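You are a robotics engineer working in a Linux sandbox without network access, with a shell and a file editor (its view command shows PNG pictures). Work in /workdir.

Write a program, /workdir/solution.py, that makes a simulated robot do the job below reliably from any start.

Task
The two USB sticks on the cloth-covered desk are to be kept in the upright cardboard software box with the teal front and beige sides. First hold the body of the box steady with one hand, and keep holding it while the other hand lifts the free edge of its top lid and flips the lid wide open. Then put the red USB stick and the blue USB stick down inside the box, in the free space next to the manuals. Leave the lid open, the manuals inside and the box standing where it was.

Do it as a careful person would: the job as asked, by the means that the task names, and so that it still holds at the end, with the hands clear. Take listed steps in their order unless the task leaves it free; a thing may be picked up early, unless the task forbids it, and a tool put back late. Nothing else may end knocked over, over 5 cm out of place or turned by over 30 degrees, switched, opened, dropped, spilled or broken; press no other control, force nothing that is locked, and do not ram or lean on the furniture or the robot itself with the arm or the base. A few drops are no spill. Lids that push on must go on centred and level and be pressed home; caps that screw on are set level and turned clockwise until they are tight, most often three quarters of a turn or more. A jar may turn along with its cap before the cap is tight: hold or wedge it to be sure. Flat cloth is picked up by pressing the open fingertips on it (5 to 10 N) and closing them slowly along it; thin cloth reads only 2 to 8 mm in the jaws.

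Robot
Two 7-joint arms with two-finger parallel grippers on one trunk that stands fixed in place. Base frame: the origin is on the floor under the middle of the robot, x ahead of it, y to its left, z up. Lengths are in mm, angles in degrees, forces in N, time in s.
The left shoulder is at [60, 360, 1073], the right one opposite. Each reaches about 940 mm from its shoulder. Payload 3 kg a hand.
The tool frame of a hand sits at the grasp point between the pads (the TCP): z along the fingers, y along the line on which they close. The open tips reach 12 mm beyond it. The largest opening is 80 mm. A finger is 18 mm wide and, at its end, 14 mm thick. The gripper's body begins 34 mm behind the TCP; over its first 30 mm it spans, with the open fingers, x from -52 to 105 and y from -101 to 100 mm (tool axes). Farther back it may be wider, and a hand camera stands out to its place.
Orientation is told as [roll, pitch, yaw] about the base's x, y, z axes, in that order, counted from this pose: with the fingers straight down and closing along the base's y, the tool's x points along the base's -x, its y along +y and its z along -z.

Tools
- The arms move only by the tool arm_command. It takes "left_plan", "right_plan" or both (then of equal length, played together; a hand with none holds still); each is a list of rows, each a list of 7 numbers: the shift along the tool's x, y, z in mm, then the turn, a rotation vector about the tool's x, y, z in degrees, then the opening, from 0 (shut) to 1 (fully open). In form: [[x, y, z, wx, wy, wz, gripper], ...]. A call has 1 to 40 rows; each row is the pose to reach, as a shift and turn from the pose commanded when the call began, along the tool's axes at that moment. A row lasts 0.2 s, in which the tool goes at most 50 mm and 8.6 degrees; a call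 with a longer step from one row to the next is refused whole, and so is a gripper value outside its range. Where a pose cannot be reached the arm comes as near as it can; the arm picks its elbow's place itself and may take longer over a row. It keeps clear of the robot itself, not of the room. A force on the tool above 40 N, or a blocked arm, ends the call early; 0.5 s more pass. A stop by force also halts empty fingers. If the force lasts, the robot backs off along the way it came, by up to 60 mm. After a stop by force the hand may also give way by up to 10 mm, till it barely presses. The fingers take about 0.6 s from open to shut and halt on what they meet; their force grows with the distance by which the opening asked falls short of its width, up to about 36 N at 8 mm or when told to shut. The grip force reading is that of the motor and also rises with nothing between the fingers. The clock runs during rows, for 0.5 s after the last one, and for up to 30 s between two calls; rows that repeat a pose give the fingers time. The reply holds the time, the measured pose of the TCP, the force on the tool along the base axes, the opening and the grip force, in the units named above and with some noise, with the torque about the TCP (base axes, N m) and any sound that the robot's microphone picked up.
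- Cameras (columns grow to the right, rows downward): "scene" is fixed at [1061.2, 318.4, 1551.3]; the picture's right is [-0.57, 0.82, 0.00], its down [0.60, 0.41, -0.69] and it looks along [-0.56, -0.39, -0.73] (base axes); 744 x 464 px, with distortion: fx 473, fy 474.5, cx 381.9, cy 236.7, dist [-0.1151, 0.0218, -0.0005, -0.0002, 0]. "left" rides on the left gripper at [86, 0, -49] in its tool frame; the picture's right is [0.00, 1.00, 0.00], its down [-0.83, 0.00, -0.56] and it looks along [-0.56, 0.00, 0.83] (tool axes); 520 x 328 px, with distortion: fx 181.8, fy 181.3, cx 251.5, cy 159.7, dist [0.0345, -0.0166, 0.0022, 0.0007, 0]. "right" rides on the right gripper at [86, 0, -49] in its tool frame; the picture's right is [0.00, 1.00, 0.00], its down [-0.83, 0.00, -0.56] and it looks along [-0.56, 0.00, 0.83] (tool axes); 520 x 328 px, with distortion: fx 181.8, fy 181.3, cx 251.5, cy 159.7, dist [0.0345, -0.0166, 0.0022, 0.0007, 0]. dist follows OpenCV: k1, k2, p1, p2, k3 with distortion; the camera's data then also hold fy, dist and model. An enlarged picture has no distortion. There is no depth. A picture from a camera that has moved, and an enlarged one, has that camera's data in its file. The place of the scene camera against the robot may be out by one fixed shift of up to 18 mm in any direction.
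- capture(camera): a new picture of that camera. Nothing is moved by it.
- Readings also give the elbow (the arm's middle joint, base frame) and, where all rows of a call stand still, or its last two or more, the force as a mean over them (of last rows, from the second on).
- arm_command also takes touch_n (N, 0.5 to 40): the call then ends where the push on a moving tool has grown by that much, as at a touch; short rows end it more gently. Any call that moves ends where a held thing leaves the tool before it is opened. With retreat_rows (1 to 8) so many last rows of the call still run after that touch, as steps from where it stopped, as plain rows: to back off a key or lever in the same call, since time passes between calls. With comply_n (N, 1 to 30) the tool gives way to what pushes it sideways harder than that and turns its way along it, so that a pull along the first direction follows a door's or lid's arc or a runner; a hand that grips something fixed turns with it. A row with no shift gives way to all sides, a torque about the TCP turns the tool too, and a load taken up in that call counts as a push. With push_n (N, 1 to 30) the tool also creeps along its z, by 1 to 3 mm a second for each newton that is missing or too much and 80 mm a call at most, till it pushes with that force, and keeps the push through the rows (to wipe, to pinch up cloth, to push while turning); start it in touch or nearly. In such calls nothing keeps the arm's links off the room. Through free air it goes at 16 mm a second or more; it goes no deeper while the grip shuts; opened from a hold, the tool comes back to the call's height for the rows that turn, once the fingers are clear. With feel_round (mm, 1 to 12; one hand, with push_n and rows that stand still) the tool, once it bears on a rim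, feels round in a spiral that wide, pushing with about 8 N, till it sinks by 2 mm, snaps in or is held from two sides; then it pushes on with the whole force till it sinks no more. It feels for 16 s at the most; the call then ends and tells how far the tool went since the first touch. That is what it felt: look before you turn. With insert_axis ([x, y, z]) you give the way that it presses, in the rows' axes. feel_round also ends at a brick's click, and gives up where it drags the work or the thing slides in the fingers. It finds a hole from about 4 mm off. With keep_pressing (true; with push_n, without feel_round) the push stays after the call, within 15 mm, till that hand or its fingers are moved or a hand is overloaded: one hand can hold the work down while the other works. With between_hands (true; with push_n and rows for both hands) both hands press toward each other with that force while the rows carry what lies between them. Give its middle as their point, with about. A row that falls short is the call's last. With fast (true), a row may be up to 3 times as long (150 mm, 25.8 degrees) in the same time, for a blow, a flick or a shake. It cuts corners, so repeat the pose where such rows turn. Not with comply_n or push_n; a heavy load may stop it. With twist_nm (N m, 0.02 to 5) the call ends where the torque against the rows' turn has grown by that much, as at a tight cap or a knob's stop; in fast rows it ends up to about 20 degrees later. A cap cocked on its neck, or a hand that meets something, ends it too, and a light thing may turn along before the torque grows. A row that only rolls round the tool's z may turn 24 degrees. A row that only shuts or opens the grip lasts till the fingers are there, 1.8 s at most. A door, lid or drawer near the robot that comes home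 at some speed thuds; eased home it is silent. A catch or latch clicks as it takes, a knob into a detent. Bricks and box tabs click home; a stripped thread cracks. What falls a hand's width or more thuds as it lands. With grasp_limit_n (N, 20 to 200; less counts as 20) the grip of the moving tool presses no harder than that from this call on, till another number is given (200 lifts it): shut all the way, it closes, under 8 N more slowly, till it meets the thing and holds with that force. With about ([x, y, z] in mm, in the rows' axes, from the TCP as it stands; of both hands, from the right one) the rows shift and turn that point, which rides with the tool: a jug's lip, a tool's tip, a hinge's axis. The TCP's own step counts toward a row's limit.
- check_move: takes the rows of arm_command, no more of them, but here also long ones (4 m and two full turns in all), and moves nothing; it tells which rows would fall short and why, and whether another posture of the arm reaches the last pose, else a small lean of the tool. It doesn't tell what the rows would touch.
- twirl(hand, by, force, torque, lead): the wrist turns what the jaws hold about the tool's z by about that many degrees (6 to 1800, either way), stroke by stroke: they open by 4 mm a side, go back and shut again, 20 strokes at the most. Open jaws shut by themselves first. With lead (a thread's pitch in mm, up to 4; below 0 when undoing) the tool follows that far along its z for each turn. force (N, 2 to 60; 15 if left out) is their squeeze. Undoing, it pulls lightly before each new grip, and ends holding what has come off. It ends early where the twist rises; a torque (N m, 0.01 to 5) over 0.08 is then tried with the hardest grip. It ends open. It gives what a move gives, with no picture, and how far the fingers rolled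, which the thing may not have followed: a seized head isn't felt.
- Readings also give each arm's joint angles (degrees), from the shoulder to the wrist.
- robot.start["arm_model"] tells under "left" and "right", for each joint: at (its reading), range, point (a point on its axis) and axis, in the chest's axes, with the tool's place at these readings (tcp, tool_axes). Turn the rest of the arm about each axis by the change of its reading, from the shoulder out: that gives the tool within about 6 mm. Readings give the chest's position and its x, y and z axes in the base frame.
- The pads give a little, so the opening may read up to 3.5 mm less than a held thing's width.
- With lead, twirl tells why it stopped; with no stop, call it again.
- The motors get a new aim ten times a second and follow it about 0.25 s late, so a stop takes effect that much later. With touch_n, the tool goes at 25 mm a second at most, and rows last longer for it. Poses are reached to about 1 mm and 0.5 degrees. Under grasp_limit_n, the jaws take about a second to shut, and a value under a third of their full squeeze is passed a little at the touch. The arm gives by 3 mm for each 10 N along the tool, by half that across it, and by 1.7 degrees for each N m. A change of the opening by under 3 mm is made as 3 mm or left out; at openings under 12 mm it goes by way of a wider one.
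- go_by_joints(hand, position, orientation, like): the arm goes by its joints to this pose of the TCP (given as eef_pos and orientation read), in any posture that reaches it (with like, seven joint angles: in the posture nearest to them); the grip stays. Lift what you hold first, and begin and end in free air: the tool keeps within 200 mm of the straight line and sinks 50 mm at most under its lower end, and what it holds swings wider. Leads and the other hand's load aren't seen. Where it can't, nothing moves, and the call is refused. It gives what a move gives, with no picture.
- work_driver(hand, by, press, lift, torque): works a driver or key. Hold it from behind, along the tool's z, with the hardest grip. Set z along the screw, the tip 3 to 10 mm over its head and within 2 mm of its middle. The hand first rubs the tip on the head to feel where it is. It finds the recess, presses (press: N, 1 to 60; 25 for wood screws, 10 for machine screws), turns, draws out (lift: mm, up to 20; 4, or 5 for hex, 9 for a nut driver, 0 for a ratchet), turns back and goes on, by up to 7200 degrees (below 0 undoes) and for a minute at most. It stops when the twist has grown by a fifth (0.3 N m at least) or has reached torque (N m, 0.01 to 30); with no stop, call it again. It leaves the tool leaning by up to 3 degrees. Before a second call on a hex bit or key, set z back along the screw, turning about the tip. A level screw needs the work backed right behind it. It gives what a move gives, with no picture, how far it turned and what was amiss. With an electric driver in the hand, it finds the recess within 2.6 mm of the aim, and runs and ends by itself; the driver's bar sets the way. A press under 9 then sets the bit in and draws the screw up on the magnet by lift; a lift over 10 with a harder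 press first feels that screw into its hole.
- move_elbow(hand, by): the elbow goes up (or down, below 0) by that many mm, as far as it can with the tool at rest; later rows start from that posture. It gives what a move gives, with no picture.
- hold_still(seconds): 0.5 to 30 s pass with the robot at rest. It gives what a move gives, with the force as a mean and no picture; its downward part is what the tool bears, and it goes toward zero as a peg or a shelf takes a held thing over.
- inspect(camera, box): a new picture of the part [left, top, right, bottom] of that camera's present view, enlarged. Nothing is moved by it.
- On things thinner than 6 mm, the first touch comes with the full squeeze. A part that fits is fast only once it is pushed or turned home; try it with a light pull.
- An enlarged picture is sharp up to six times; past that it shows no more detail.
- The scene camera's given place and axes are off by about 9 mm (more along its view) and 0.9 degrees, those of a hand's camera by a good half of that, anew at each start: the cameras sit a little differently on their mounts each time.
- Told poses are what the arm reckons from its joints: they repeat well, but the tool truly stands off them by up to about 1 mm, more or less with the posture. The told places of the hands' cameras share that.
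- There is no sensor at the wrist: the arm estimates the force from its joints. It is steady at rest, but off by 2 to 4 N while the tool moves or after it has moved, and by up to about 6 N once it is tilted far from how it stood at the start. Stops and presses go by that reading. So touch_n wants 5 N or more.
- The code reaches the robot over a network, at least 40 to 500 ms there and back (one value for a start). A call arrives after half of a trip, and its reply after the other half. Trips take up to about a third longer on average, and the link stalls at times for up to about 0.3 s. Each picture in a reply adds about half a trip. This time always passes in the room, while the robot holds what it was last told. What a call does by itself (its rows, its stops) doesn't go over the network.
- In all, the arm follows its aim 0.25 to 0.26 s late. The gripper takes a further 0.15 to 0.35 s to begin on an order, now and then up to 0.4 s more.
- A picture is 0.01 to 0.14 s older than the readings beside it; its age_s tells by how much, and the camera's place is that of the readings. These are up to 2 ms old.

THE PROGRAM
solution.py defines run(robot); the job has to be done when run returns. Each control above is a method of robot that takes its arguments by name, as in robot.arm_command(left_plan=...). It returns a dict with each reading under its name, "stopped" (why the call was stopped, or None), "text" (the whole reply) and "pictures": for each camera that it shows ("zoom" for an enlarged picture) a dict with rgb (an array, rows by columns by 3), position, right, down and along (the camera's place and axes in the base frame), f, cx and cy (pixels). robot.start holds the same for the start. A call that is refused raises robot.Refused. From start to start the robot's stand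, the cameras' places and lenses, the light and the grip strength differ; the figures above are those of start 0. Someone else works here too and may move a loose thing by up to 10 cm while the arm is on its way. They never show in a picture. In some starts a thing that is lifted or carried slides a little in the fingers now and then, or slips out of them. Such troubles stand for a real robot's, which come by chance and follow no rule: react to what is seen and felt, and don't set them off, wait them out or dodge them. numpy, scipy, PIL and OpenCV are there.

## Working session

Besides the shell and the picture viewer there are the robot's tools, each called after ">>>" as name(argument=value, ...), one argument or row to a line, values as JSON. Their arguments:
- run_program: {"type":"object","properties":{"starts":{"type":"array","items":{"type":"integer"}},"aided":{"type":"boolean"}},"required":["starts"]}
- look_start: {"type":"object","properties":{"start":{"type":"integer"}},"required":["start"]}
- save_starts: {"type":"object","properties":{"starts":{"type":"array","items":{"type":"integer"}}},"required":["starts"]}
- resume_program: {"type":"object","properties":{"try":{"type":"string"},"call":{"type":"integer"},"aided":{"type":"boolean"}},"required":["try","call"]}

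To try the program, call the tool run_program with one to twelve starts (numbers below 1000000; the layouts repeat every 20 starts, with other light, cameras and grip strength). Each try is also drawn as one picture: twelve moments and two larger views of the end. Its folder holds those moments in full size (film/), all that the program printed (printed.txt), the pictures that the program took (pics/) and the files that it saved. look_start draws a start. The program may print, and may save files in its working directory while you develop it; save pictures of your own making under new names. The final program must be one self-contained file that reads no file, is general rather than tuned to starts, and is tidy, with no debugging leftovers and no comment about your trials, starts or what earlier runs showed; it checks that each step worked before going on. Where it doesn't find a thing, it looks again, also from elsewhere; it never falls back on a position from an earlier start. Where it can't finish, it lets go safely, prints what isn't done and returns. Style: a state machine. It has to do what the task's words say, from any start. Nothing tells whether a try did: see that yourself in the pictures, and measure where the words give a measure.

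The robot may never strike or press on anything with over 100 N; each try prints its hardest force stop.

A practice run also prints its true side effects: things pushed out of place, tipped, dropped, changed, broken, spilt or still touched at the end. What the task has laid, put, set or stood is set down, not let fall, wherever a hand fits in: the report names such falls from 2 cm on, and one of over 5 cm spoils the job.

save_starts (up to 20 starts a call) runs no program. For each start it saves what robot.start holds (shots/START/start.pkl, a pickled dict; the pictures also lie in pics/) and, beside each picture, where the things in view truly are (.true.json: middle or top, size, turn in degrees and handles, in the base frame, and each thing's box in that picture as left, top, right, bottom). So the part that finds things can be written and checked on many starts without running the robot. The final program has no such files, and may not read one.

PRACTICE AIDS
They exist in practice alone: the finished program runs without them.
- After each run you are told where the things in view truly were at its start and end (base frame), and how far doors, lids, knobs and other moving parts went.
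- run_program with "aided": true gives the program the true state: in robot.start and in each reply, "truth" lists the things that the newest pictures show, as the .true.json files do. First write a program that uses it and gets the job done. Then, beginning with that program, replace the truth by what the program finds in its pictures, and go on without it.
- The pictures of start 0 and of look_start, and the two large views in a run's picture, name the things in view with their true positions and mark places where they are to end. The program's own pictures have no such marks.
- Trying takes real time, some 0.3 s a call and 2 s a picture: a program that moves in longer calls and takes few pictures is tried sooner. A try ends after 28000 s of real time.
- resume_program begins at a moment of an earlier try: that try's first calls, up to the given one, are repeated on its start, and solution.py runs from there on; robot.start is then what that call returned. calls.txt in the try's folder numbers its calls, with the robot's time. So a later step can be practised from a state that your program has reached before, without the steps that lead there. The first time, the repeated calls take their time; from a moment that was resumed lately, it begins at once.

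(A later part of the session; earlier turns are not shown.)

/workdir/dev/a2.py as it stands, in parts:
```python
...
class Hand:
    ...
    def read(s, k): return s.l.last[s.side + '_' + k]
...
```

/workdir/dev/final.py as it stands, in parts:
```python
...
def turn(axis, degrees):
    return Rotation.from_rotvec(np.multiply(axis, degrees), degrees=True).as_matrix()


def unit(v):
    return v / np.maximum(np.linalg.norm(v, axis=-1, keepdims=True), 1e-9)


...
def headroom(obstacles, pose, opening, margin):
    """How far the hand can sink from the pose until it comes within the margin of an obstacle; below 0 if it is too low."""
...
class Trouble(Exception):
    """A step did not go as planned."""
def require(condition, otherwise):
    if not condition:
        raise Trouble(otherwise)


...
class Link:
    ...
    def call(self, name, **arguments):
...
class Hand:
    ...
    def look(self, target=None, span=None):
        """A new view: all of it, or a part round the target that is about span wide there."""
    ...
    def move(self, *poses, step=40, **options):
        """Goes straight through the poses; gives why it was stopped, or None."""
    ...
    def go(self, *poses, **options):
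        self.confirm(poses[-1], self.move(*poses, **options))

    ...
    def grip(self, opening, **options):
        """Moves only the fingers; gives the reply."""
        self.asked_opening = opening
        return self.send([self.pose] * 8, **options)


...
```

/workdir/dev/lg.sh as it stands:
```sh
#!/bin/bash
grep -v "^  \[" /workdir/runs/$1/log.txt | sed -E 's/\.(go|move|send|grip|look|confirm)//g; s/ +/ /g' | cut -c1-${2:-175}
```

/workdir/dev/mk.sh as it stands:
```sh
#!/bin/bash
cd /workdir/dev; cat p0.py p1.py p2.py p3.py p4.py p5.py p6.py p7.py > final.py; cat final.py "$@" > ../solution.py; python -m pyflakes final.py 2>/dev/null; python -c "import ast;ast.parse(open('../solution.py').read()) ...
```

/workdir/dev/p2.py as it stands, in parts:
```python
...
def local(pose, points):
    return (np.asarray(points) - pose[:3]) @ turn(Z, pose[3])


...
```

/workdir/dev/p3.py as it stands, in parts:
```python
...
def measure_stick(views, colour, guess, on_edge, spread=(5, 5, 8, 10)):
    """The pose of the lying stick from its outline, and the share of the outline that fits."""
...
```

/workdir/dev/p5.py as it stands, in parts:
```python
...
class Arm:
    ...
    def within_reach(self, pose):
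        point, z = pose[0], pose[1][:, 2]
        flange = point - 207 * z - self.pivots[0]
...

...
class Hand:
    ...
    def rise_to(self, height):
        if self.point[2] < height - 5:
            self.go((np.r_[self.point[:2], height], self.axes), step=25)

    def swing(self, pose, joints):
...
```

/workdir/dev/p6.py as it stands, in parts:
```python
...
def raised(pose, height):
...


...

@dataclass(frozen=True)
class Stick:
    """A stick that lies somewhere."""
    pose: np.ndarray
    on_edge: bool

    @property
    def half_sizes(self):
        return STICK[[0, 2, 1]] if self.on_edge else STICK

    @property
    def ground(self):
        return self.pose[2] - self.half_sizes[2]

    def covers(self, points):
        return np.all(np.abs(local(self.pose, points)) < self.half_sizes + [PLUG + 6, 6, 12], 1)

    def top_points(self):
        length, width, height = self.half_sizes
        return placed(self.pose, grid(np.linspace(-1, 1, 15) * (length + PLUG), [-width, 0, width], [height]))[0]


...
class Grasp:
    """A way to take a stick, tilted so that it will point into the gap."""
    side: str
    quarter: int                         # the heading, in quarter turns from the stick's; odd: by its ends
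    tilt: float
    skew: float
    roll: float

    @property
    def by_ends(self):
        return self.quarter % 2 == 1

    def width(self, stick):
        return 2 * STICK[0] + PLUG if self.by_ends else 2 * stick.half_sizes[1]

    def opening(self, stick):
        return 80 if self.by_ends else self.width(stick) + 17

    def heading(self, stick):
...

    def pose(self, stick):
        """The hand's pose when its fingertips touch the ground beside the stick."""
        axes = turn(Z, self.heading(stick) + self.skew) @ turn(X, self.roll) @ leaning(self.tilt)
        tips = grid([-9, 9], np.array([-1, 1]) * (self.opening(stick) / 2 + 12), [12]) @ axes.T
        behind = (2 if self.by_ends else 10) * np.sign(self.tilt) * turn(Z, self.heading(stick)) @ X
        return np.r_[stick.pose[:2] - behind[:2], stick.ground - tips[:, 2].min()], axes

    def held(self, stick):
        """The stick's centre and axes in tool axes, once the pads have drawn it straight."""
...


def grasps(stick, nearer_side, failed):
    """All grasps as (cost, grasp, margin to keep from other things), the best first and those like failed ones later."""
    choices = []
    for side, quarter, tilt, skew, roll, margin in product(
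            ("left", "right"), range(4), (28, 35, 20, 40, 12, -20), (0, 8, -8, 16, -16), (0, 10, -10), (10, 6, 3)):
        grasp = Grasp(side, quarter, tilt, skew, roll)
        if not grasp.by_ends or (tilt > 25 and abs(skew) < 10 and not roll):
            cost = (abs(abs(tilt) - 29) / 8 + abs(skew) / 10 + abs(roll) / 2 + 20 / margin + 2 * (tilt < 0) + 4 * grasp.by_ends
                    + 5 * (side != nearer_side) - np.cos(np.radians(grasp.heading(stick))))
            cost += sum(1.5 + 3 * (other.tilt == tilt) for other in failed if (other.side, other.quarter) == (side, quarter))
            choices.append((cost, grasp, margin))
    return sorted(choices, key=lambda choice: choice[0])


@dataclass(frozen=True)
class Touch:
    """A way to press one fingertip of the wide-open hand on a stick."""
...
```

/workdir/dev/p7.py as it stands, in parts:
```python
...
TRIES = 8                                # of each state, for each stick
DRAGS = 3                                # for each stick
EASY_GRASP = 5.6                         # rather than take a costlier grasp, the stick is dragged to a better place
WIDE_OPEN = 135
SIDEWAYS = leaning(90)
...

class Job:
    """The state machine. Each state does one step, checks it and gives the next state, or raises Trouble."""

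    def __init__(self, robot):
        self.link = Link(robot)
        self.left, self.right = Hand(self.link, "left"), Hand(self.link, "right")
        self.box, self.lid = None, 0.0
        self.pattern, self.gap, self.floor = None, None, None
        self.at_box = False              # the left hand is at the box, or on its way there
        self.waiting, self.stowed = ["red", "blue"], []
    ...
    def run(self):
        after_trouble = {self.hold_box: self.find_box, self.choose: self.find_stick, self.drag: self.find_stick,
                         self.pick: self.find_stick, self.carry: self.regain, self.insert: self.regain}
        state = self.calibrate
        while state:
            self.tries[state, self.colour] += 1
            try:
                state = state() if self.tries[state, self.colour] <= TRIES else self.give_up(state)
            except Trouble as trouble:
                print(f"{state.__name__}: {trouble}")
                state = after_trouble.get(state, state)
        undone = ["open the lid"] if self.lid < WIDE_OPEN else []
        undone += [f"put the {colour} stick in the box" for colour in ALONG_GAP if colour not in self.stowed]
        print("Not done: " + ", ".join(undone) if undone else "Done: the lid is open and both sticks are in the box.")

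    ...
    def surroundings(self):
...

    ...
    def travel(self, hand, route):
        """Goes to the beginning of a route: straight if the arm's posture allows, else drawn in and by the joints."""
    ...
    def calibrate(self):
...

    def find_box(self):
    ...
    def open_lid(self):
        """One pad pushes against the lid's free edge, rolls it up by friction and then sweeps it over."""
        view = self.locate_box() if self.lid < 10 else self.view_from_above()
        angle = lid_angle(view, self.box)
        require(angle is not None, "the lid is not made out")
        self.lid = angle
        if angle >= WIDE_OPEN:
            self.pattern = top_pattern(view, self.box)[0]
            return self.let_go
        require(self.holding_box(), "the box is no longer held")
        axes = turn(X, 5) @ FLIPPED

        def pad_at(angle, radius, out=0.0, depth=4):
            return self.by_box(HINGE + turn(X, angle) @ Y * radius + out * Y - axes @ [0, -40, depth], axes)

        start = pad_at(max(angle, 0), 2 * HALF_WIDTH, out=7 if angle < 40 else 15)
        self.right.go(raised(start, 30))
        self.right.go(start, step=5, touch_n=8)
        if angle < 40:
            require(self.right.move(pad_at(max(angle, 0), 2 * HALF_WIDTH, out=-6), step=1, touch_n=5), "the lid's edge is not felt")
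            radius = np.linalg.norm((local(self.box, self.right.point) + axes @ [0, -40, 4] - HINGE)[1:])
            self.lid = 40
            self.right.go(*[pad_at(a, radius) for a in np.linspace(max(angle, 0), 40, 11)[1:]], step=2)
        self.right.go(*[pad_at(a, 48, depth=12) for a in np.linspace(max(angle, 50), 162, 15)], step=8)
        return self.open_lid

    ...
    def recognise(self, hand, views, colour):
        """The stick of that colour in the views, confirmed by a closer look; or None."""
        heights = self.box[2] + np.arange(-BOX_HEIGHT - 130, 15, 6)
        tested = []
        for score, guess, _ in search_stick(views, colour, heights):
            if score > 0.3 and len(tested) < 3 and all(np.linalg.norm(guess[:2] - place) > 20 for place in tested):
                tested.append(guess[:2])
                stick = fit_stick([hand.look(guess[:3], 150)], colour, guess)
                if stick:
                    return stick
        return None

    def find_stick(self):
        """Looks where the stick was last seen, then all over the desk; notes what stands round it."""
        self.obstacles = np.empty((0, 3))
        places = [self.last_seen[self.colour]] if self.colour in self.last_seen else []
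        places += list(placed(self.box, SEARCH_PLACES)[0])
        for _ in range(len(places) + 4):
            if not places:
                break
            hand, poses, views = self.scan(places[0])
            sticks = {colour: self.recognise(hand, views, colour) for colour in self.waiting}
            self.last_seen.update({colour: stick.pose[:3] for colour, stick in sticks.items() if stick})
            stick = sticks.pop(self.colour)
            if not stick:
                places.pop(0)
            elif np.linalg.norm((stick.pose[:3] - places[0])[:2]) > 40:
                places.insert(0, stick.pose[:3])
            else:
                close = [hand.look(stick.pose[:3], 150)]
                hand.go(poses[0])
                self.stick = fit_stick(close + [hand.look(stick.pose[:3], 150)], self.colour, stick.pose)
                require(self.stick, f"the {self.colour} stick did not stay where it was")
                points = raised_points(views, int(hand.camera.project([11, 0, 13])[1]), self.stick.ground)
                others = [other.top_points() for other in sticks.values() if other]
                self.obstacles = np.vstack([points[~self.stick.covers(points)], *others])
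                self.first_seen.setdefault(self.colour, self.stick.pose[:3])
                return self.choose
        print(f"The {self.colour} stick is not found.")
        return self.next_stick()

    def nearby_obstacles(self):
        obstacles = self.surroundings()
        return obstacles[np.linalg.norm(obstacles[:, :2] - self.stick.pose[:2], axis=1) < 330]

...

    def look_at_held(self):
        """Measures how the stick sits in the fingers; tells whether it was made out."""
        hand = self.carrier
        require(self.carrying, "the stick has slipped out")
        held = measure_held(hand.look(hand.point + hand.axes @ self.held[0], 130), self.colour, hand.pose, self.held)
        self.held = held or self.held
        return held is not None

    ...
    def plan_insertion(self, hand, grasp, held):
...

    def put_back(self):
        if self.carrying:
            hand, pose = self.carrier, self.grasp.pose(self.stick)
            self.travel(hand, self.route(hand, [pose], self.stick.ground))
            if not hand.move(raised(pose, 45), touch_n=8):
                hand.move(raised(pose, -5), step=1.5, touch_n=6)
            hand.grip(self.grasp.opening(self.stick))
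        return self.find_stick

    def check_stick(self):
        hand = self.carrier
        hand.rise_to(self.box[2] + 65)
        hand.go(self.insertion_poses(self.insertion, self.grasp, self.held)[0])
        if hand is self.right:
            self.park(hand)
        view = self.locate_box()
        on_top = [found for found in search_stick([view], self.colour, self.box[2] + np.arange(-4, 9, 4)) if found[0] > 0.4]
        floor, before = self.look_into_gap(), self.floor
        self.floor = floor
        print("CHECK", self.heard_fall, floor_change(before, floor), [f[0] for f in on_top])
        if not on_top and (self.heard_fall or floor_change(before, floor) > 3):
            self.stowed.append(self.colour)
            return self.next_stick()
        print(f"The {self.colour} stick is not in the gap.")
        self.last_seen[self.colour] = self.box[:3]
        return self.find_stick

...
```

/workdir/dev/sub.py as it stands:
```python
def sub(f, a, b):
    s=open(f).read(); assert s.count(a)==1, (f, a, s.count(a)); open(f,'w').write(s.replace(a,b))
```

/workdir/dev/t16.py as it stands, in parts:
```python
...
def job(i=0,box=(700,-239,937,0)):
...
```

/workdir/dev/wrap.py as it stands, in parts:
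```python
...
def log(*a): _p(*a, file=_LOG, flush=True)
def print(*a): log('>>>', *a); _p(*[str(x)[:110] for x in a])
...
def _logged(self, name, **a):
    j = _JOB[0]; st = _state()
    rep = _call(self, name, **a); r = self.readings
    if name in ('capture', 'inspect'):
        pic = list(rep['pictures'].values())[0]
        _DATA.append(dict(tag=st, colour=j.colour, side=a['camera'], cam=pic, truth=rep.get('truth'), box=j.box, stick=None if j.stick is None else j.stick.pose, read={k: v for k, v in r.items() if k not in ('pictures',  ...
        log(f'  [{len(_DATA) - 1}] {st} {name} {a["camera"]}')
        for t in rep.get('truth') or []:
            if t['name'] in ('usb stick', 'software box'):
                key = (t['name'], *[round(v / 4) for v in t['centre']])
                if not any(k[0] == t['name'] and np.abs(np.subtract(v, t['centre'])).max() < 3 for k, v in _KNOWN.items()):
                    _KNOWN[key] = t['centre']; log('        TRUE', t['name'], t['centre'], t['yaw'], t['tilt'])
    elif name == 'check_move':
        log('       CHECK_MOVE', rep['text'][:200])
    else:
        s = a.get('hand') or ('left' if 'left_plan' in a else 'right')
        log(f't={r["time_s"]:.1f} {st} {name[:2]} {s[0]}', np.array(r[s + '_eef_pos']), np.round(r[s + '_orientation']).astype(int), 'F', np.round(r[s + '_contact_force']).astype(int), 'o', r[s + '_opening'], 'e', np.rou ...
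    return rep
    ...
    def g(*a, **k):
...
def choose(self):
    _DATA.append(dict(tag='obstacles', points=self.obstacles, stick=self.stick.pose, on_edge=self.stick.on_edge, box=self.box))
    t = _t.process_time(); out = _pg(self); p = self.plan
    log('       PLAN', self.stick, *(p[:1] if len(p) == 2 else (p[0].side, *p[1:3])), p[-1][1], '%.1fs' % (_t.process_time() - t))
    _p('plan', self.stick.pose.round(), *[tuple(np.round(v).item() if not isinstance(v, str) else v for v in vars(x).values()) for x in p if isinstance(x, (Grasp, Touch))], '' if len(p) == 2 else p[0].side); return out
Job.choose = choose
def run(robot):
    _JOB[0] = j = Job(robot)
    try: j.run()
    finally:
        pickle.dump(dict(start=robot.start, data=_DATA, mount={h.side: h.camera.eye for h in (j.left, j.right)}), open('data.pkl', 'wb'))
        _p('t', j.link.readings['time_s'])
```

```bash
cd /workdir/dev; python - <<'E'
from sub import sub
s=open('p6.py').read()
a=s.index('@dataclass(frozen=True)\nclass Touch'); b=s.index('@dataclass(frozen=True)\nclass Insertion')
s=s[:a]+s[b:]
open('p6.py','w').write(s)
sub('p6.py','''    roll: float

''','''    roll: float
    behind: float                        # from the stick's middle back to the hand

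''')
sub('p6.py','''        behind = (2 if self.by_ends else 10) * np.sign(self.tilt) * turn(Z, self.heading(stick)) @ X
''','''        behind = (2 if self.by_ends else self.behind) * np.sign(self.tilt) * turn(Z, self.heading(stick)) @ X
''')
s=open('p6.py').read()
a=s.index('def grasps('); b=s.index('@dataclass(frozen=True)\nclass Insertion')
s=s[:a]+'''def grasps(stick, nearer_side, failed):
    """All grasps as (cost, grasp, margin to keep from other things), the best first and those like failed ones later."""
    choices = []
    for *values, margin in product(("left", "right"), range(4), (28, 35, 20, 40, 12, 4, -20), (0, 8, -8, 16, -16),
                                   (0, 6, -6, 10, -10), (10, -10, 20, 28), (10, 6, 3)):
        grasp = Grasp(*values)
        if not grasp.by_ends or (grasp.tilt > 25 and abs(grasp.skew) < 10 and not grasp.roll and grasp.behind == 10):
            cost = (abs(abs(grasp.tilt) - 29) / 8 + abs(grasp.skew) / 10 + abs(grasp.roll) + 20 / margin + 2 * (grasp.tilt < 0)
                    + 5 * (grasp.behind != 10) + 2 * (grasp.behind > 20) + 4 * grasp.by_ends + 5 * (grasp.side != nearer_side)
                    - np.cos(np.radians(grasp.heading(stick))) + 4 * (margin < 5))
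            cost += sum(1.5 + 3 * (other.tilt == grasp.tilt) for other in failed if (other.side, other.quarter) == (grasp.side, grasp.quarter))
            choices.append((cost, grasp, margin))
    return sorted(choices, key=lambda choice: choice[0])


'''+s[b:]
open('p6.py','w').write(s)
sub('p7.py','''DRAGS = 3                                # for each stick
EASY_GRASP = 5.6                         # rather than take a costlier grasp, the stick is dragged to a better place
''','''SHIFTS = 3                               # for each stick
EASY_GRASP, FAIR_GRASP = 5.6, 15         # costs; a stick with no easy grasp is first shifted to a better place
''')
sub('p7.py','self.drag: self.find_stick,\n                         self.pick: self.find_stick, ','self.pick: self.find_stick,\n                         self.shift: self.regain, ')
sub('p7.py','self.first_seen.setdefault(self.colour, self.stick.pose[:3])','self.first_seen.setdefault(self.colour, self.stick.pose)')
sub('p7.py','out=-6), step=1','out=-10), step=1')
sub('p7.py','if score > 0.3 and len(tested)','if score > 0.15 and len(tested)')
s=open('p7.py').read()
a=s.index('    def nearby_obstacles(self'); b=s.index('    def look_at_held(self')
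s=s[:a]+'''    def feasible_grasps(self, most, places):
        """The grasps up to that cost that can hold the stick at each of the places, with their routes; the best first."""
        stick, obstacles, tested = self.stick, self.surroundings(), set()
        obstacles = obstacles[np.linalg.norm(obstacles[:, :2] - stick.pose[:2], axis=1) < 330]
        for cost, grasp, margin in grasps(stick, "left" if local(self.box, stick.pose[:3])[1] > -40 else "right", self.failed_grasps):
            if cost > most:
                return
            hand, poses = getattr(self, grasp.side), [grasp.pose(place) for place in places]
            if grasp not in tested and all(map(hand.arm.within_reach, poses)):
                if all(headroom(obstacles, pose, grasp.opening(stick), margin) > 0 for pose in poses):
                    tested.add(grasp)
                    route = self.route(hand, poses, stick.ground)
                    if route:
                        yield grasp, route

    def plan_carry(self, most):
        for grasp, route in self.feasible_grasps(most, [self.stick]):
            if self.plan_insertion(getattr(self, grasp.side), grasp, grasp.held(self.stick)):
                return Plan(grasp, route)
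        return None

    def plan_shift(self):
        """A plan to move the stick over the desk, back toward where it lay at first; or None."""
        back = self.first_seen[self.colour] - self.stick.pose
        back[3] = (back[3] + 90) % 180 - 90
        if self.tries[self.shift, self.colour] < SHIFTS and abs(back[2]) < 16 and np.linalg.norm(back) > 20:
            for most, part in product((FAIR_GRASP, np.inf), (1, 0.7, 0.4)):
                places = [Stick(self.stick.pose + k * back * [1, 1, 0, 1], self.stick.on_edge) for k in np.linspace(0, part, 5)]
                for grasp, route in self.feasible_grasps(most, places):
                    return Plan(grasp, route, places[1:])
        return None

    def choose(self):
        self.plan = self.plan_carry(EASY_GRASP) or self.plan_shift() or self.plan_carry(np.inf)
        require(self.plan, f"no grasp reaches the {self.colour} stick")
        return self.pick

    def pick(self):
        grasp, planned = self.plan.grasp, self.stick.pose
        hand = self.carrier = getattr(self, grasp.side)
        self.failed_grasps.append(grasp)
        self.travel(hand, self.plan.route)
        self.grasp, hand.asked_opening = grasp, grasp.opening(self.stick)
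        for height in (70, 25):
            hand.go(raised(grasp.pose(self.stick), height), touch_n=10)
            pose, share = measure_stick([hand.look(self.stick.pose[:3], 130)], self.colour, self.stick.pose, self.stick.on_edge)
            if share < 0.7 or np.linalg.norm(pose[:2] - planned[:2]) > 7 or abs(pose[3] - planned[3]) > 10:
                self.failed_grasps.pop()
                raise Trouble(f"the {self.colour} stick is no longer where it was")
            self.stick = Stick(pose, self.stick.on_edge)
        pose = grasp.pose(self.stick)
        hand.go(raised(pose, 12), step=5, touch_n=8)
        touched = hand.move(raised(pose, -8), step=1, touch_n=6)
        require(touched and hand.point[2] < pose[0][2] + 6, "the fingertips did not come down beside the stick")
        hand.grip(0, grasp_limit_n=200)
        if abs(hand.opening - grasp.width(self.stick)) > 3.5:
            hand.grip(grasp.opening(self.stick))
            raise Trouble("the fingers did not close on the stick")
        self.failed_grasps.pop()
        self.held, self.failed_insertions = grasp.held(self.stick), []
        return self.shift if self.plan.shift else self.carry

    def shift(self):
        poses = [self.carrier.pose, *map(self.grasp.pose, self.plan.shift)]
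        self.carrier.go(*[raised(pose, 10) for pose in poses], step=5, touch_n=10)
        self.stick = self.plan.shift[-1]
        return self.set_down()

    def set_down(self):
        self.carrier.move(raised(self.grasp.pose(self.stick), -6), step=1.5, touch_n=6)
        self.carrier.grip(self.grasp.opening(self.stick))
        self.carrier.move(raised(self.carrier.pose, 30), step=8)
        self.last_seen[self.colour] = self.stick.pose[:3]
        return self.find_stick

'''+s[b:]
a=s.index('    def put_back(self'); b=s.index('    def check_stick(self')
s=s[:a]+'''    def put_back(self):
        if not self.carrying:
            return self.find_stick
        pose = self.grasp.pose(self.stick)
        self.travel(self.carrier, self.route(self.carrier, [pose], self.stick.ground))
        self.carrier.move(raised(pose, 45), touch_n=8)
        return self.set_down()

'''+s[b:]
open('p7.py','w').write(s)
sub('p7.py','''class Job:
''','''@dataclass(frozen=True)
class Plan:
    grasp: Grasp
    route: tuple
    shift: list = None                   # the places that the stick is moved through, if it is not carried to the box


class Job:
''')
s=open('wrap.py').read()
a=s.index("    log('       PLAN'"); b=s.index('Job.choose = choose')
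s=s[:a]+'''    log('       PLAN', self.stick, p.grasp, p.route[1], p.shift and p.shift[-1].pose, '%.1fs' % (_t.process_time() - t))
    _p('plan', self.stick.pose.round(), 'edge' * self.stick.on_edge, *vars(p.grasp).values(), p.shift[-1].pose.round() if p.shift else ''); return out
'''+s[b:]
open('wrap.py','w').write(s)
E
./mk.sh wrap.py
cat > t31.py <<'E'
from t16 import *
box=np.array([(700,-239,937,0),(650,-289,937,0)][int(sys.argv[1])],float)
yaw=float(sys.argv[2]) if len(sys.argv)>2 else 0
j=job(0,box); home=j.box+(159,239,-182,0); j.first_seen['red']=home
t0=time.time()
for dx in range(60,-81,-20):
    row=''
    for dy in range(20,-101,-20):
        j.stick=Stick(home+(dx,dy,0,yaw),False)
        if np.hypot(dx,dy)>105 or (np.abs(local(j.stick.pose,j.obstacles))[:,:2]<[33,12]).all(1).any(): row+='%-23s'%'.'; continue
        t=time.time()
        try:
            j.choose(); p=j.plan; g=p.grasp
            s='%s%d t%d s%d r%d b%d'%(g.side[0],g.quarter,g.tilt,g.skew,g.roll,g.behind)+('>%d'%np.linalg.norm(p.shift[-1].pose[:2]-home[:2]) if p.shift else '')
        except Trouble: s='X'
        row+='%-23s'%(s+('*' if time.time()-t>8 else ''))
    print('%4d'%dx,row,flush=True)
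print(time.time()-t0)
E
(timeout 570 python t31.py 0 > /tmp/a0.txt 2>&1 & timeout 570 python t31.py 1 > /tmp/a1.txt 2>&1; wait); cat /tmp/a0.txt /tmp/a1.txt
```

```text
1379 final.py
  60 X*                     X*                     X*                     X*                     r0 t35 s8 r10 b28>50*  r0 t35 s8 r-10 b28>0   .                      
  40 l0 t35 s-16 r0 b28>0   r0 t40 s16 r10 b28>24* r0 t35 s16 r-6 b28>0   r0 t35 s16 r0 b20>0    r0 t35 s8 r0 b20>21    r0 t35 s0 r0 b10>26    .                      
  20 l0 t35 s-8 r0 b10      l0 t35 s-16 r0 b20     r0 t35 s16 r0 b10>0    r0 t28 s16 r0 b10>0    r0 t28 s8 r0 b10>0     r0 t28 s0 r0 b10>24    r0 t35 s-16 r0 b-10*   
   0 l0 t28 s0 r0 b10       l0 t28 s-16 r0 b10     r0 t28 s8 r0 b10       r0 t28 s8 r0 b10>0     r0 t35 s8 r0 b-10>18   r0 t35 s0 r-10 b10>0   r0 t35 s-16 r-10 b-10* 
 -20 l0 t28 s0 r0 b10       l0 t28 s16 r0 b10      r0 t28 s16 r0 b10>0    l0 t28 s16 r-10 b10>0  l0 t20 s-8 r-10 b28>0* r0 t28 s0 r-10 b-10>49*X*                     
 -40 l0 t28 s0 r0 b10       l0 t35 s-16 r0 b10     l0 t28 s-16 r-10 b10>0 l0 t20 s-8 r-10 b10>33 l0 t20 s-8 r-10 b20>0* X*                     .                      
 -60 l0 t28 s8 r0 b10       l0 t35 s-16 r0 b10     l0 t28 s-16 r-10 b10>0 l0 t20 s-8 r-10 b10>21 l0 t20 s-8 r-10 b20>0* X*                     .                      
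 -80 l0 t12 s0 r0 b10       l0 t28 s-8 r-6 b10>0   l0 t28 s-16 r-10 b10>0 l0 t20 s-8 r-10 b10>26 l3 t40 s8 r0 b10>60    .                      .                      
342.16560554504395
  60 r0 t28 s8 r0 b10>0     r0 t28 s8 r0 b10>0     r0 t28 s8 r0 b10>0     r0 t28 s8 r0 b10>0     r0 t28 s8 r0 b10>0     r0 t28 s8 r0 b10>0     .                      
  40 l0 t35 s0 r0 b10       r0 t28 s8 r0 b10>0     r0 t28 s8 r0 b10>0     r0 t28 s8 r0 b10>0     r0 t28 s8 r0 b10>0     r0 t28 s8 r0 b10>0     .                      
  20 l0 t28 s0 r0 b10       l0 t28 s0 r0 b10       r0 t28 s8 r0 b10>0     r0 t28 s8 r0 b10>0     r0 t28 s8 r0 b10>0     r0 t20 s0 r0 b10>0     r0 t20 s0 r0 b-10>0    
   0 l0 t28 s0 r0 b10       l0 t28 s8 r0 b10       l0 t28 s8 r0 b10       r0 t20 s0 r0 b10>0     r0 t12 s8 r0 b10>0     r0 t12 s0 r0 b10>0     r0 t12 s0 r-6 b-10>0*  
 -20 l0 t28 s0 r0 b10       l0 t28 s16 r0 b10      l0 t28 s16 r0 b10      l0 t20 s16 r-6 b10>0   r0 t4 s16 r0 b10>0     r0 t12 s0 r0 b-10>0    r0 t4 s8 r-6 b10>0*    
 -40 l0 t28 s0 r0 b10       l0 t35 s-16 r0 b10     r1 t28 s8 r0 b10>0     l0 t20 s-8 r-10 b10>0  l3 t40 s8 r0 b10>21    r0 t4 s0 r0 b-10>26*   .                      
 -60 l0 t28 s8 r0 b10       l0 t35 s-16 r0 b10     l0 t20 s0 r-10 b10>0   l0 t20 s-8 r-10 b10>0  l3 t35 s8 r0 b10>25    l3 t35 s8 r0 b10>30*   .                      
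 -80 l0 t12 s0 r0 b10       l0 t28 s-8 r-6 b10>0   l0 t20 s0 r-10 b10>0   l0 t20 s-8 r-10 b10>0  l3 t28 s8 r0 b10>30    .                      .                      
116.30061316490173
```

```bash
cd /workdir/dev; python - <<'E'
from sub import sub
sub('p7.py','''        hand.grip(0, grasp_limit_n=200)
''','''        if grasp.roll:
            hand.move(raised(hand.pose, -abs(grasp.roll) / 6))       # the lower finger rises as it closes
        hand.grip(0, grasp_limit_n=200)
''')
E
cat > x4.py <<'E'

def run(robot):
    _JOB[0] = j = Job(robot)
    try:
        j.calibrate(); j.find_box(); j.gap, j.lid = -17.7, 163
        home = j.box + (159, 239, -182, 0); j.last_seen['red'] = home[:3]
        def truth():
            tr = [t for t in j.link.call('capture', camera=j.carrier.side)['truth'] if t['name'] == 'usb stick']
            t = max(tr, key=lambda t: t['centre'][0]); return np.round(np.subtract(t['centre'], home[:3] + (6, 0, 0))), t['yaw'] + 90
        for cell in ((-30, -55, 0, 0), (0, -75, 0, 10), (-25, -45, 0, -12), (35, -20, 0, 0), (-50, -50, 0, 5)):
            for goal in (home + cell, home):
                for attempt in range(3):
                    j.first_seen['red'] = goal; j.tries.clear()
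                    try:
                        j.find_stick()
                        if np.linalg.norm(j.stick.pose[:2] - goal[:2]) < 21: break
                        p = j.plan = j.plan_shift()
                        if not p: _p('no plan'); break
                        j.pick(); o = j.carrier.opening; j.shift()
                        _p(np.round(goal - home)[:2], *vars(p.grasp).values(), 'o', o, 'aim', np.round(p.shift[-1].pose - home), 'got', *truth())
                    except Trouble as e:
                        _p('Trouble', str(e)[:80], j.plan and list(vars(j.plan.grasp).values()))
                        if j.carrying: j.put_back()
    finally:
        pickle.dump(dict(start=robot.start, data=_DATA, mount={h.side: h.camera.eye for h in (j.left, j.right)}), open('data.pkl', 'wb'))
E
./mk.sh wrap.py x4.py
```

```text
1381 final.py
```

>>> run_program(
  starts=[0,1],
  aided=true,
)

```text
start 0: the program ran to its end; ended at 957 s after 521 calls; force stops 0; side effects: none; picture: runs/019_start0/film.png
truly, at the start (base frame, mm): software box middle [700.0, -239.0, 868.0], turned 180.0 degrees; software box lid middle [700.0, -239.0, 937.0], turned to -0.0 degrees (shut 0.0, open 170.0); usb stick middle [865.0, 0.0, 755.0], turned -90.0 degrees; usb stick middle [625.0, 180.0, 755.0], turned -90.0 degrees; handbook cover middle [711.0, -220.0, 799.0], turned to -0.0 degrees (shut 0.0, open 175.0); handbook middle [710.0, -220.0, 787.0], turned -91.0 degrees; left mouse button middle [710.0, 74.0, 774.0], slid to -0.0 (shut 0.0, open 1.0)
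truly, at the end (base frame, mm): software box middle [700.0, -239.0, 868.0], turned 180.0 degrees; software box lid middle [700.0, -239.0, 937.0], turned to -0.0 degrees (shut 0.0, open 170.0); usb stick middle [865.0, -8.0, 755.0], turned -106.0 degrees; usb stick middle [625.0, 180.0, 755.0], turned -90.0 degrees; mouse cord middle [844.0, 108.0, 753.0]; dimmer key middle [1035.0, 50.0, 857.0], slid to -0.0 (shut 0.0, open 2.0); right mouse button middle [713.0, 44.0, 774.0], slid to -0.0 (shut 0.0, open 1.0); left mouse button middle [710.0, 74.0, 774.0], slid to -0.0 (shut 0.0, open 1.0); brighter key middle [1035.0, 26.0, 857.0], slid to -0.0 (shut 0.0, open 2.0); monitor power key middle [1035.0, 2.0, 857.0], slid to -0.0 (shut 0.0, open 2.0); computer mouse middle [677.0, 55.0, 770.0], turned -84.0 degrees; mouse mat middle [663.0, 32.0, 751.0], turned -90.0 degrees; macro four key middle [776.0, 251.0, 767.0], slid to -0.0 (shut 0.0, open 2.0); keypad star key middle [760.0, 250.0, 765.0], slid to -0.0 (shut 0.0, open 2.0); monitor screen middle [1067.0, 250.0, 1033.0], turned to -0.0 degrees (shut -6.0, open 15.0); keypad minus key middle [742.0, 249.0, 764.0], slid to -0.0 (shut 0.0, open 2.0)
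truly, parts that move: software box lid turns from 0 (shut) to 170 (open) degrees: -0 at the start, -0 to -0 on the way, -0 at the end; handbook cover turns from 0 (shut) to 175 (open) degrees: -0 at the start, -0 to -0 on the way, -0 at the end; left mouse button slides from 0 (shut) to 1 (open) mm: -0 at the start, -0 to -0 on the way, -0 at the end; scroll wheel turns from 0 (shut) to 360 (open) degrees: -0 at the start, -0 to -0 on the way, -0 at the end; right mouse button slides from 0 (shut) to 1 (open) mm: -0 at the start, -0 to -0 on the way, -0 at the end; macro four key slides from 0 (shut) to 2 (open) mm: -0 at the start, -0 to -0 on the way, -0 at the end; monitor screen turns from -6 (shut) to 15 (open) degrees: -0 at the start, -0 to -0 on the way, -0 at the end; keypad star key slides from 0 (shut) to 2 (open) mm: -0 at the start, -0 to -0 on the way, -0 at the end
[-30. -55.] left 0 28 16 -10 10 o 18.0 aim [-21. -38.  -0.  -0.] got [-19. -35.   1.] 16.0
Trouble the fingers did not close on the stick ['left', 0, 20, -16, -10, 28]
[0. 0.] right 0 35 0 0 -10 o 18.0 aim [ -4. -13.  -0.   8.] got [ -4. -12.   1.] 8.0
[  0. -75.] right 0 35 0 0 -10 o 18.0 aim [ -1. -56.  -3.   9.] got [ -1. -54.   1.] 9.0
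[  0. -75.] right 0 28 -8 0 -10 o 18.4 aim [  0. -75.   5.  10.] got [  1. -73.   1.] 0.0
[0. 0.] right 0 28 0 -6 10 o 18.4 aim [  0. -21.   2.   0.] got [  1. -22.   1.] 1.0
[-25. -45.] right 0 35 16 0 -10 o 18.4 aim [ -9. -30.  -2.  -4.] got [-11. -32.   1.] 13.0
[0. 0.] right 0 28 16 0 10 o 18.4 aim [ 0.  0. -2. -0.] got [-1.  4.  1.] 17.0
[ 35. -20.] right 0 35 16 0 20 o 18.4 aim [ 35. -20.   0.  -0.] got [ 36. -13.   1.] 14.0
[0. 0.] right 0 35 16 0 20 o 18.4 aim [ 0.  0.  9. -0.] got [1. 7. 1.] 14.0
[-50. -50.] left 0 28 -8 -10 10 o 18.0 aim [-35. -33.   5.   8.] got [-33. -36.   1.] 2.0
[-50. -50.] left 2 -20 -8 10 10 o 18.4 aim [-50. -50.   3.   5.] got [-44. -53.   2.] -1.0
[0. 0.] left 0 28 -16 -10 10 o 18.4 aim [ 0.  0.  6. -0.] got [ 1. -6.  1.] -16.0

start 1: the program ran to its end; ended at 676 s after 406 calls; force stops 0; side effects: none; picture: runs/019_start1/film.png
truly, at the start (base frame, mm): software box middle [650.0, -289.0, 868.0], turned 180.0 degrees; software box lid middle [650.0, -289.0, 937.0], turned to -0.0 degrees (shut 0.0, open 170.0); usb stick middle [815.0, -50.0, 755.0], turned -90.0 degrees; usb stick middle [575.0, 130.0, 755.0], turned -90.0 degrees
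truly, at the end (base frame, mm): software box middle [650.0, -289.0, 868.0], turned 180.0 degrees; software box lid middle [650.0, -289.0, 937.0], turned to -0.0 degrees (shut 0.0, open 170.0); usb stick middle [808.0, -53.0, 755.0], turned -89.0 degrees; usb stick middle [575.0, 130.0, 755.0], turned -90.0 degrees; dimmer key middle [985.0, 0.0, 857.0], slid to -0.0 (shut 0.0, open 2.0); mouse cord middle [796.0, 59.0, 753.0]; brighter key middle [985.0, -24.0, 857.0], slid to -0.0 (shut 0.0, open 2.0); right mouse button middle [670.0, -4.0, 774.0], slid to -0.0 (shut 0.0, open 1.0); left mouse button middle [665.0, 26.0, 774.0], slid to -0.0 (shut 0.0, open 1.0); monitor power key middle [985.0, -48.0, 857.0], slid to -0.0 (shut 0.0, open 2.0); computer mouse middle [633.0, 6.0, 770.0], turned -82.0 degrees; mouse mat middle [620.0, -18.0, 751.0], turned -87.0 degrees; monitor screen middle [1017.0, 200.0, 1033.0], turned to -0.0 degrees (shut -6.0, open 15.0); macro four key middle [726.0, 201.0, 767.0], slid to -0.0 (shut 0.0, open 2.0); keypad star key middle [710.0, 200.0, 765.0], slid to -0.0 (shut 0.0, open 2.0); keypad minus key middle [692.0, 199.0, 764.0], slid to -0.0 (shut 0.0, open 2.0)
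truly, parts that move: software box lid turns from 0 (shut) to 170 (open) degrees: -0 at the start, -0 to -0 on the way, -0 at the end; handbook cover turns from 0 (shut) to 175 (open) degrees: -0 at the start, -0 to -0 on the way, -0 at the end; course book cover turns from 0 (shut) to 175 (open) degrees: -0 at the start, -0 to -0 on the way, -0 at the end; scroll wheel turns from 0 (shut) to 360 (open) degrees: -0 at the start, -0 to -0 on the way, -0 at the end; right mouse button slides from 0 (shut) to 1 (open) mm: -0 at the start, -0 to -0 on the way, -0 at the end; left mouse button slides from 0 (shut) to 1 (open) mm: -0 at the start, -0 to -0 on the way, -0 at the end; macro four key slides from 0 (shut) to 2 (open) mm: -0 at the start, -0 to -0 on the way, -0 at the end; monitor screen turns from -6 (shut) to 15 (open) degrees: -0 at the start, -0 to -0 on the way, -0 at the end
[-30. -55.] left 0 20 16 -6 10 o 18.2 aim [-20. -37.  -1.  -0.] got [-18. -34.   1.] 18.0
[-30. -55.] left 3 40 8 0 10 o 53.2 aim [-30. -55.   3.  -0.] got [-35. -60.   2.] 10.0
[0. 0.] left 3 40 8 0 10 o 54.0 aim [ 0.  0.  6. -0.] got [-6. -1.  1.] 2.0
[  0. -75.] right 0 12 8 0 10 o 18.2 aim [ -1. -53.   8.   7.] got [ -3. -50.   1.] 17.0
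[  0. -75.] right 0 12 -8 0 10 o 18.2 aim [  0. -75.   0.  10.] got [  3. -76.   1.] 2.0
[0. 0.] right 0 4 0 0 10 o 18.0 aim [ 0.  0.  1. -0.] got [1. 0. 1.] 0.0
Trouble the right hand fell short of its aim ['right', 0, 4, 0, 0, 10]
Trouble the right hand fell short of its aim ['right', 0, 4, 0, 0, 10]
Trouble the right hand fell short of its aim ['right', 0, 4, 0, 0, 10]
Trouble the right hand fell short of its aim ['right', 0, 4, 0, 0, 10]
Trouble the right hand fell short of its aim ['right', 0, 4, 0, 0, 10]
Trouble the right hand fell short of its aim ['right', 0, 4, 0, 0, 10]
[ 35. -20.] right 0 28 8 0 10 o 18.2 aim [ 35. -20.  -0.  -0.] got [ 35. -17.   1.] 10.0
[0. 0.] right 0 28 16 0 10 o 18.0 aim [ 0.  0.  1. -0.] got [-1.  4.  1.] 18.0
[-50. -50.] left 3 35 0 0 10 o 53.6 aim [-50. -50.   2.   5.] got [-56. -50.   4.] 7.0
[0. 0.] left 3 40 8 0 10 o 54.0 aim [ 0.  0.  8. -0.] got [-5. -1.  1.] 1.0
```

```bash
cd /workdir; dev/lg.sh 019_start1 170 > /tmp/l.txt; grep -n "pick" /tmp/l.txt | grep " r \[" | sed -n 17,34p; grep -c . /tmp/l.txt; grep -B3 -A3 "CHECK_MOVE" /tmp/l.txt | grep CHECK_MOVE | cut -c1-170 | sort | uniq -c | sort -rn | head -5
```

```text
448
     19  CHECK_MOVE every row is in reach
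```

```bash
cd /workdir; grep -E "^t=" /tmp/l.txt | grep " r \[" | awk '{k=$2" "$3; print}' | sed -n '/\[ *-\?[0-9] *[3-5] /p' | sed -n 8,26p | cut -c1-130
```

```text
t=370.2 ar r [ 798.9 -129.5 762.5] [ 0 4 -177] F [0 0 1] o 35.2 e [ 347 -213 1124] STOP stopped in row 15 (right hand): the force 
t=373.5 ar r [ 798.4 -130.2 762.6] [ 0 4 -177] F [ 0 -1 1] o 18.0 e [ 347 -212 1125] 
t=378.2 ar r [797.4 -51.8 772.3] [ 0 4 -180] F [0 0 0] o 18.0 e [ 345 -202 1091] 
t=380.7 set_down ar r [796.9 -52.5 762.8] [ 0 4 -180] F [0 0 1] o 18.0 e [ 346 -203 1084] STOP stopped in row 9 (right hand): the 
t=383.3 set_down ar r [796.9 -52.4 762.8] [ 0 4 -180] F [0 0 1] o 35.2 e [ 346 -203 1084] 
t=384.7 set_down ar r [796.9 -53.3 791.8] [ 0 4 -180] F [0 1 0] o 35.2 e [ 343 -200 1107] 
t=388.1 scan.travel.park ar r [ 797. -54.4 1049.5] [ 0 4 -179] F [ 0 0 -1] o 35.2 e [ 355 -238 1141] 
t=389.1 scan.travel.park ar r [ 794.6 -54.7 1060.9] [ 0 4 -180] F [0 1 0] o 35.2 e [ 349 -235 1158] 
t=389.9 scan.travel.park ar r [ 792.4 -56.1 1068.6] [ 0 4 -180] F [ 0 1 -1] o 35.2 e [ 351 -237 1157] 
t=390.8 scan.travel.park ar r [ 790.9 -56.5 1075.6] [ 0 4 -180] F [0 0 0] o 35.2 e [ 348 -236 1165] 
t=391.6 scan.travel.park ar r [ 790.2 -57.3 1078.2] [ 0 4 -180] F [0 0 0] o 35.2 e [ 346 -235 1170] 
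t=392.5 scan.travel.park ar r [ 788.8 -57.6 1082.7] [ 0 4 -180] F [ 1 0 -1] o 35.2 e [ 345 -235 1173] 
t=393.8 scan.travel.park ar r [ 786.8 -58.5 1095.5] [ 0 4 -180] F [0 1 0] o 35.2 e [ 347 -238 1171] 
t=397.1 scan.travel.park go r [ 520.2 -560.3 1199.9] [ 0 0 180] F [ 2 -1 1] o 35.2 e [ 55 -440 1390] 
t=535.2 scan.travel.park go r [ 519.3 -560.4 1199.7] [ 0 0 180] F [ 1 0 -1] o 35.2 e [ 54 -440 1390] 
```

```bash
cd /workdir/dev; python - <<'E'
from sub import sub
sub('p5.py','''        if self.point[2] < height - 5:
            self.go((np.r_[self.point[:2], height], self.axes), step=25)
''','''        """Goes straight up, and draws in only where the arm's reach ends."""
        point, axes = self.pose
        inward, path = unit((self.arm.pivots[0] - point) * [1, 1, 0]), []
        while point[2] < height - 5:
            point = np.r_[point[:2], min(point[2] + 24, height)]
            while not self.arm.within_reach((point, axes)):
                point = point + 2 * inward
            path.append((point, axes))
        if path:
            self.go(*path)
''')
sub('p6.py','(10, -10, 20, 28)','(10, -10, 18, 24)')
sub('p6.py','''        if not grasp.by_ends or (grasp.tilt > 25 and abs(grasp.skew) < 10 and not grasp.roll and grasp.behind == 10):
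''','''        if grasp.sound:
''')
sub('p6.py','''    def width(self, stick):
''','''    @property
    def sound(self):
        """Whether both pads get enough of the stick."""
        if self.by_ends:
            return self.tilt > 25 and abs(self.skew) < 10 and not self.roll and self.behind == 10
        return self.behind < 20 or (self.tilt > 25 and not self.roll)

    def width(self, stick):
''')
E
./mk.sh wrap.py
```

```text
1396 final.py
```

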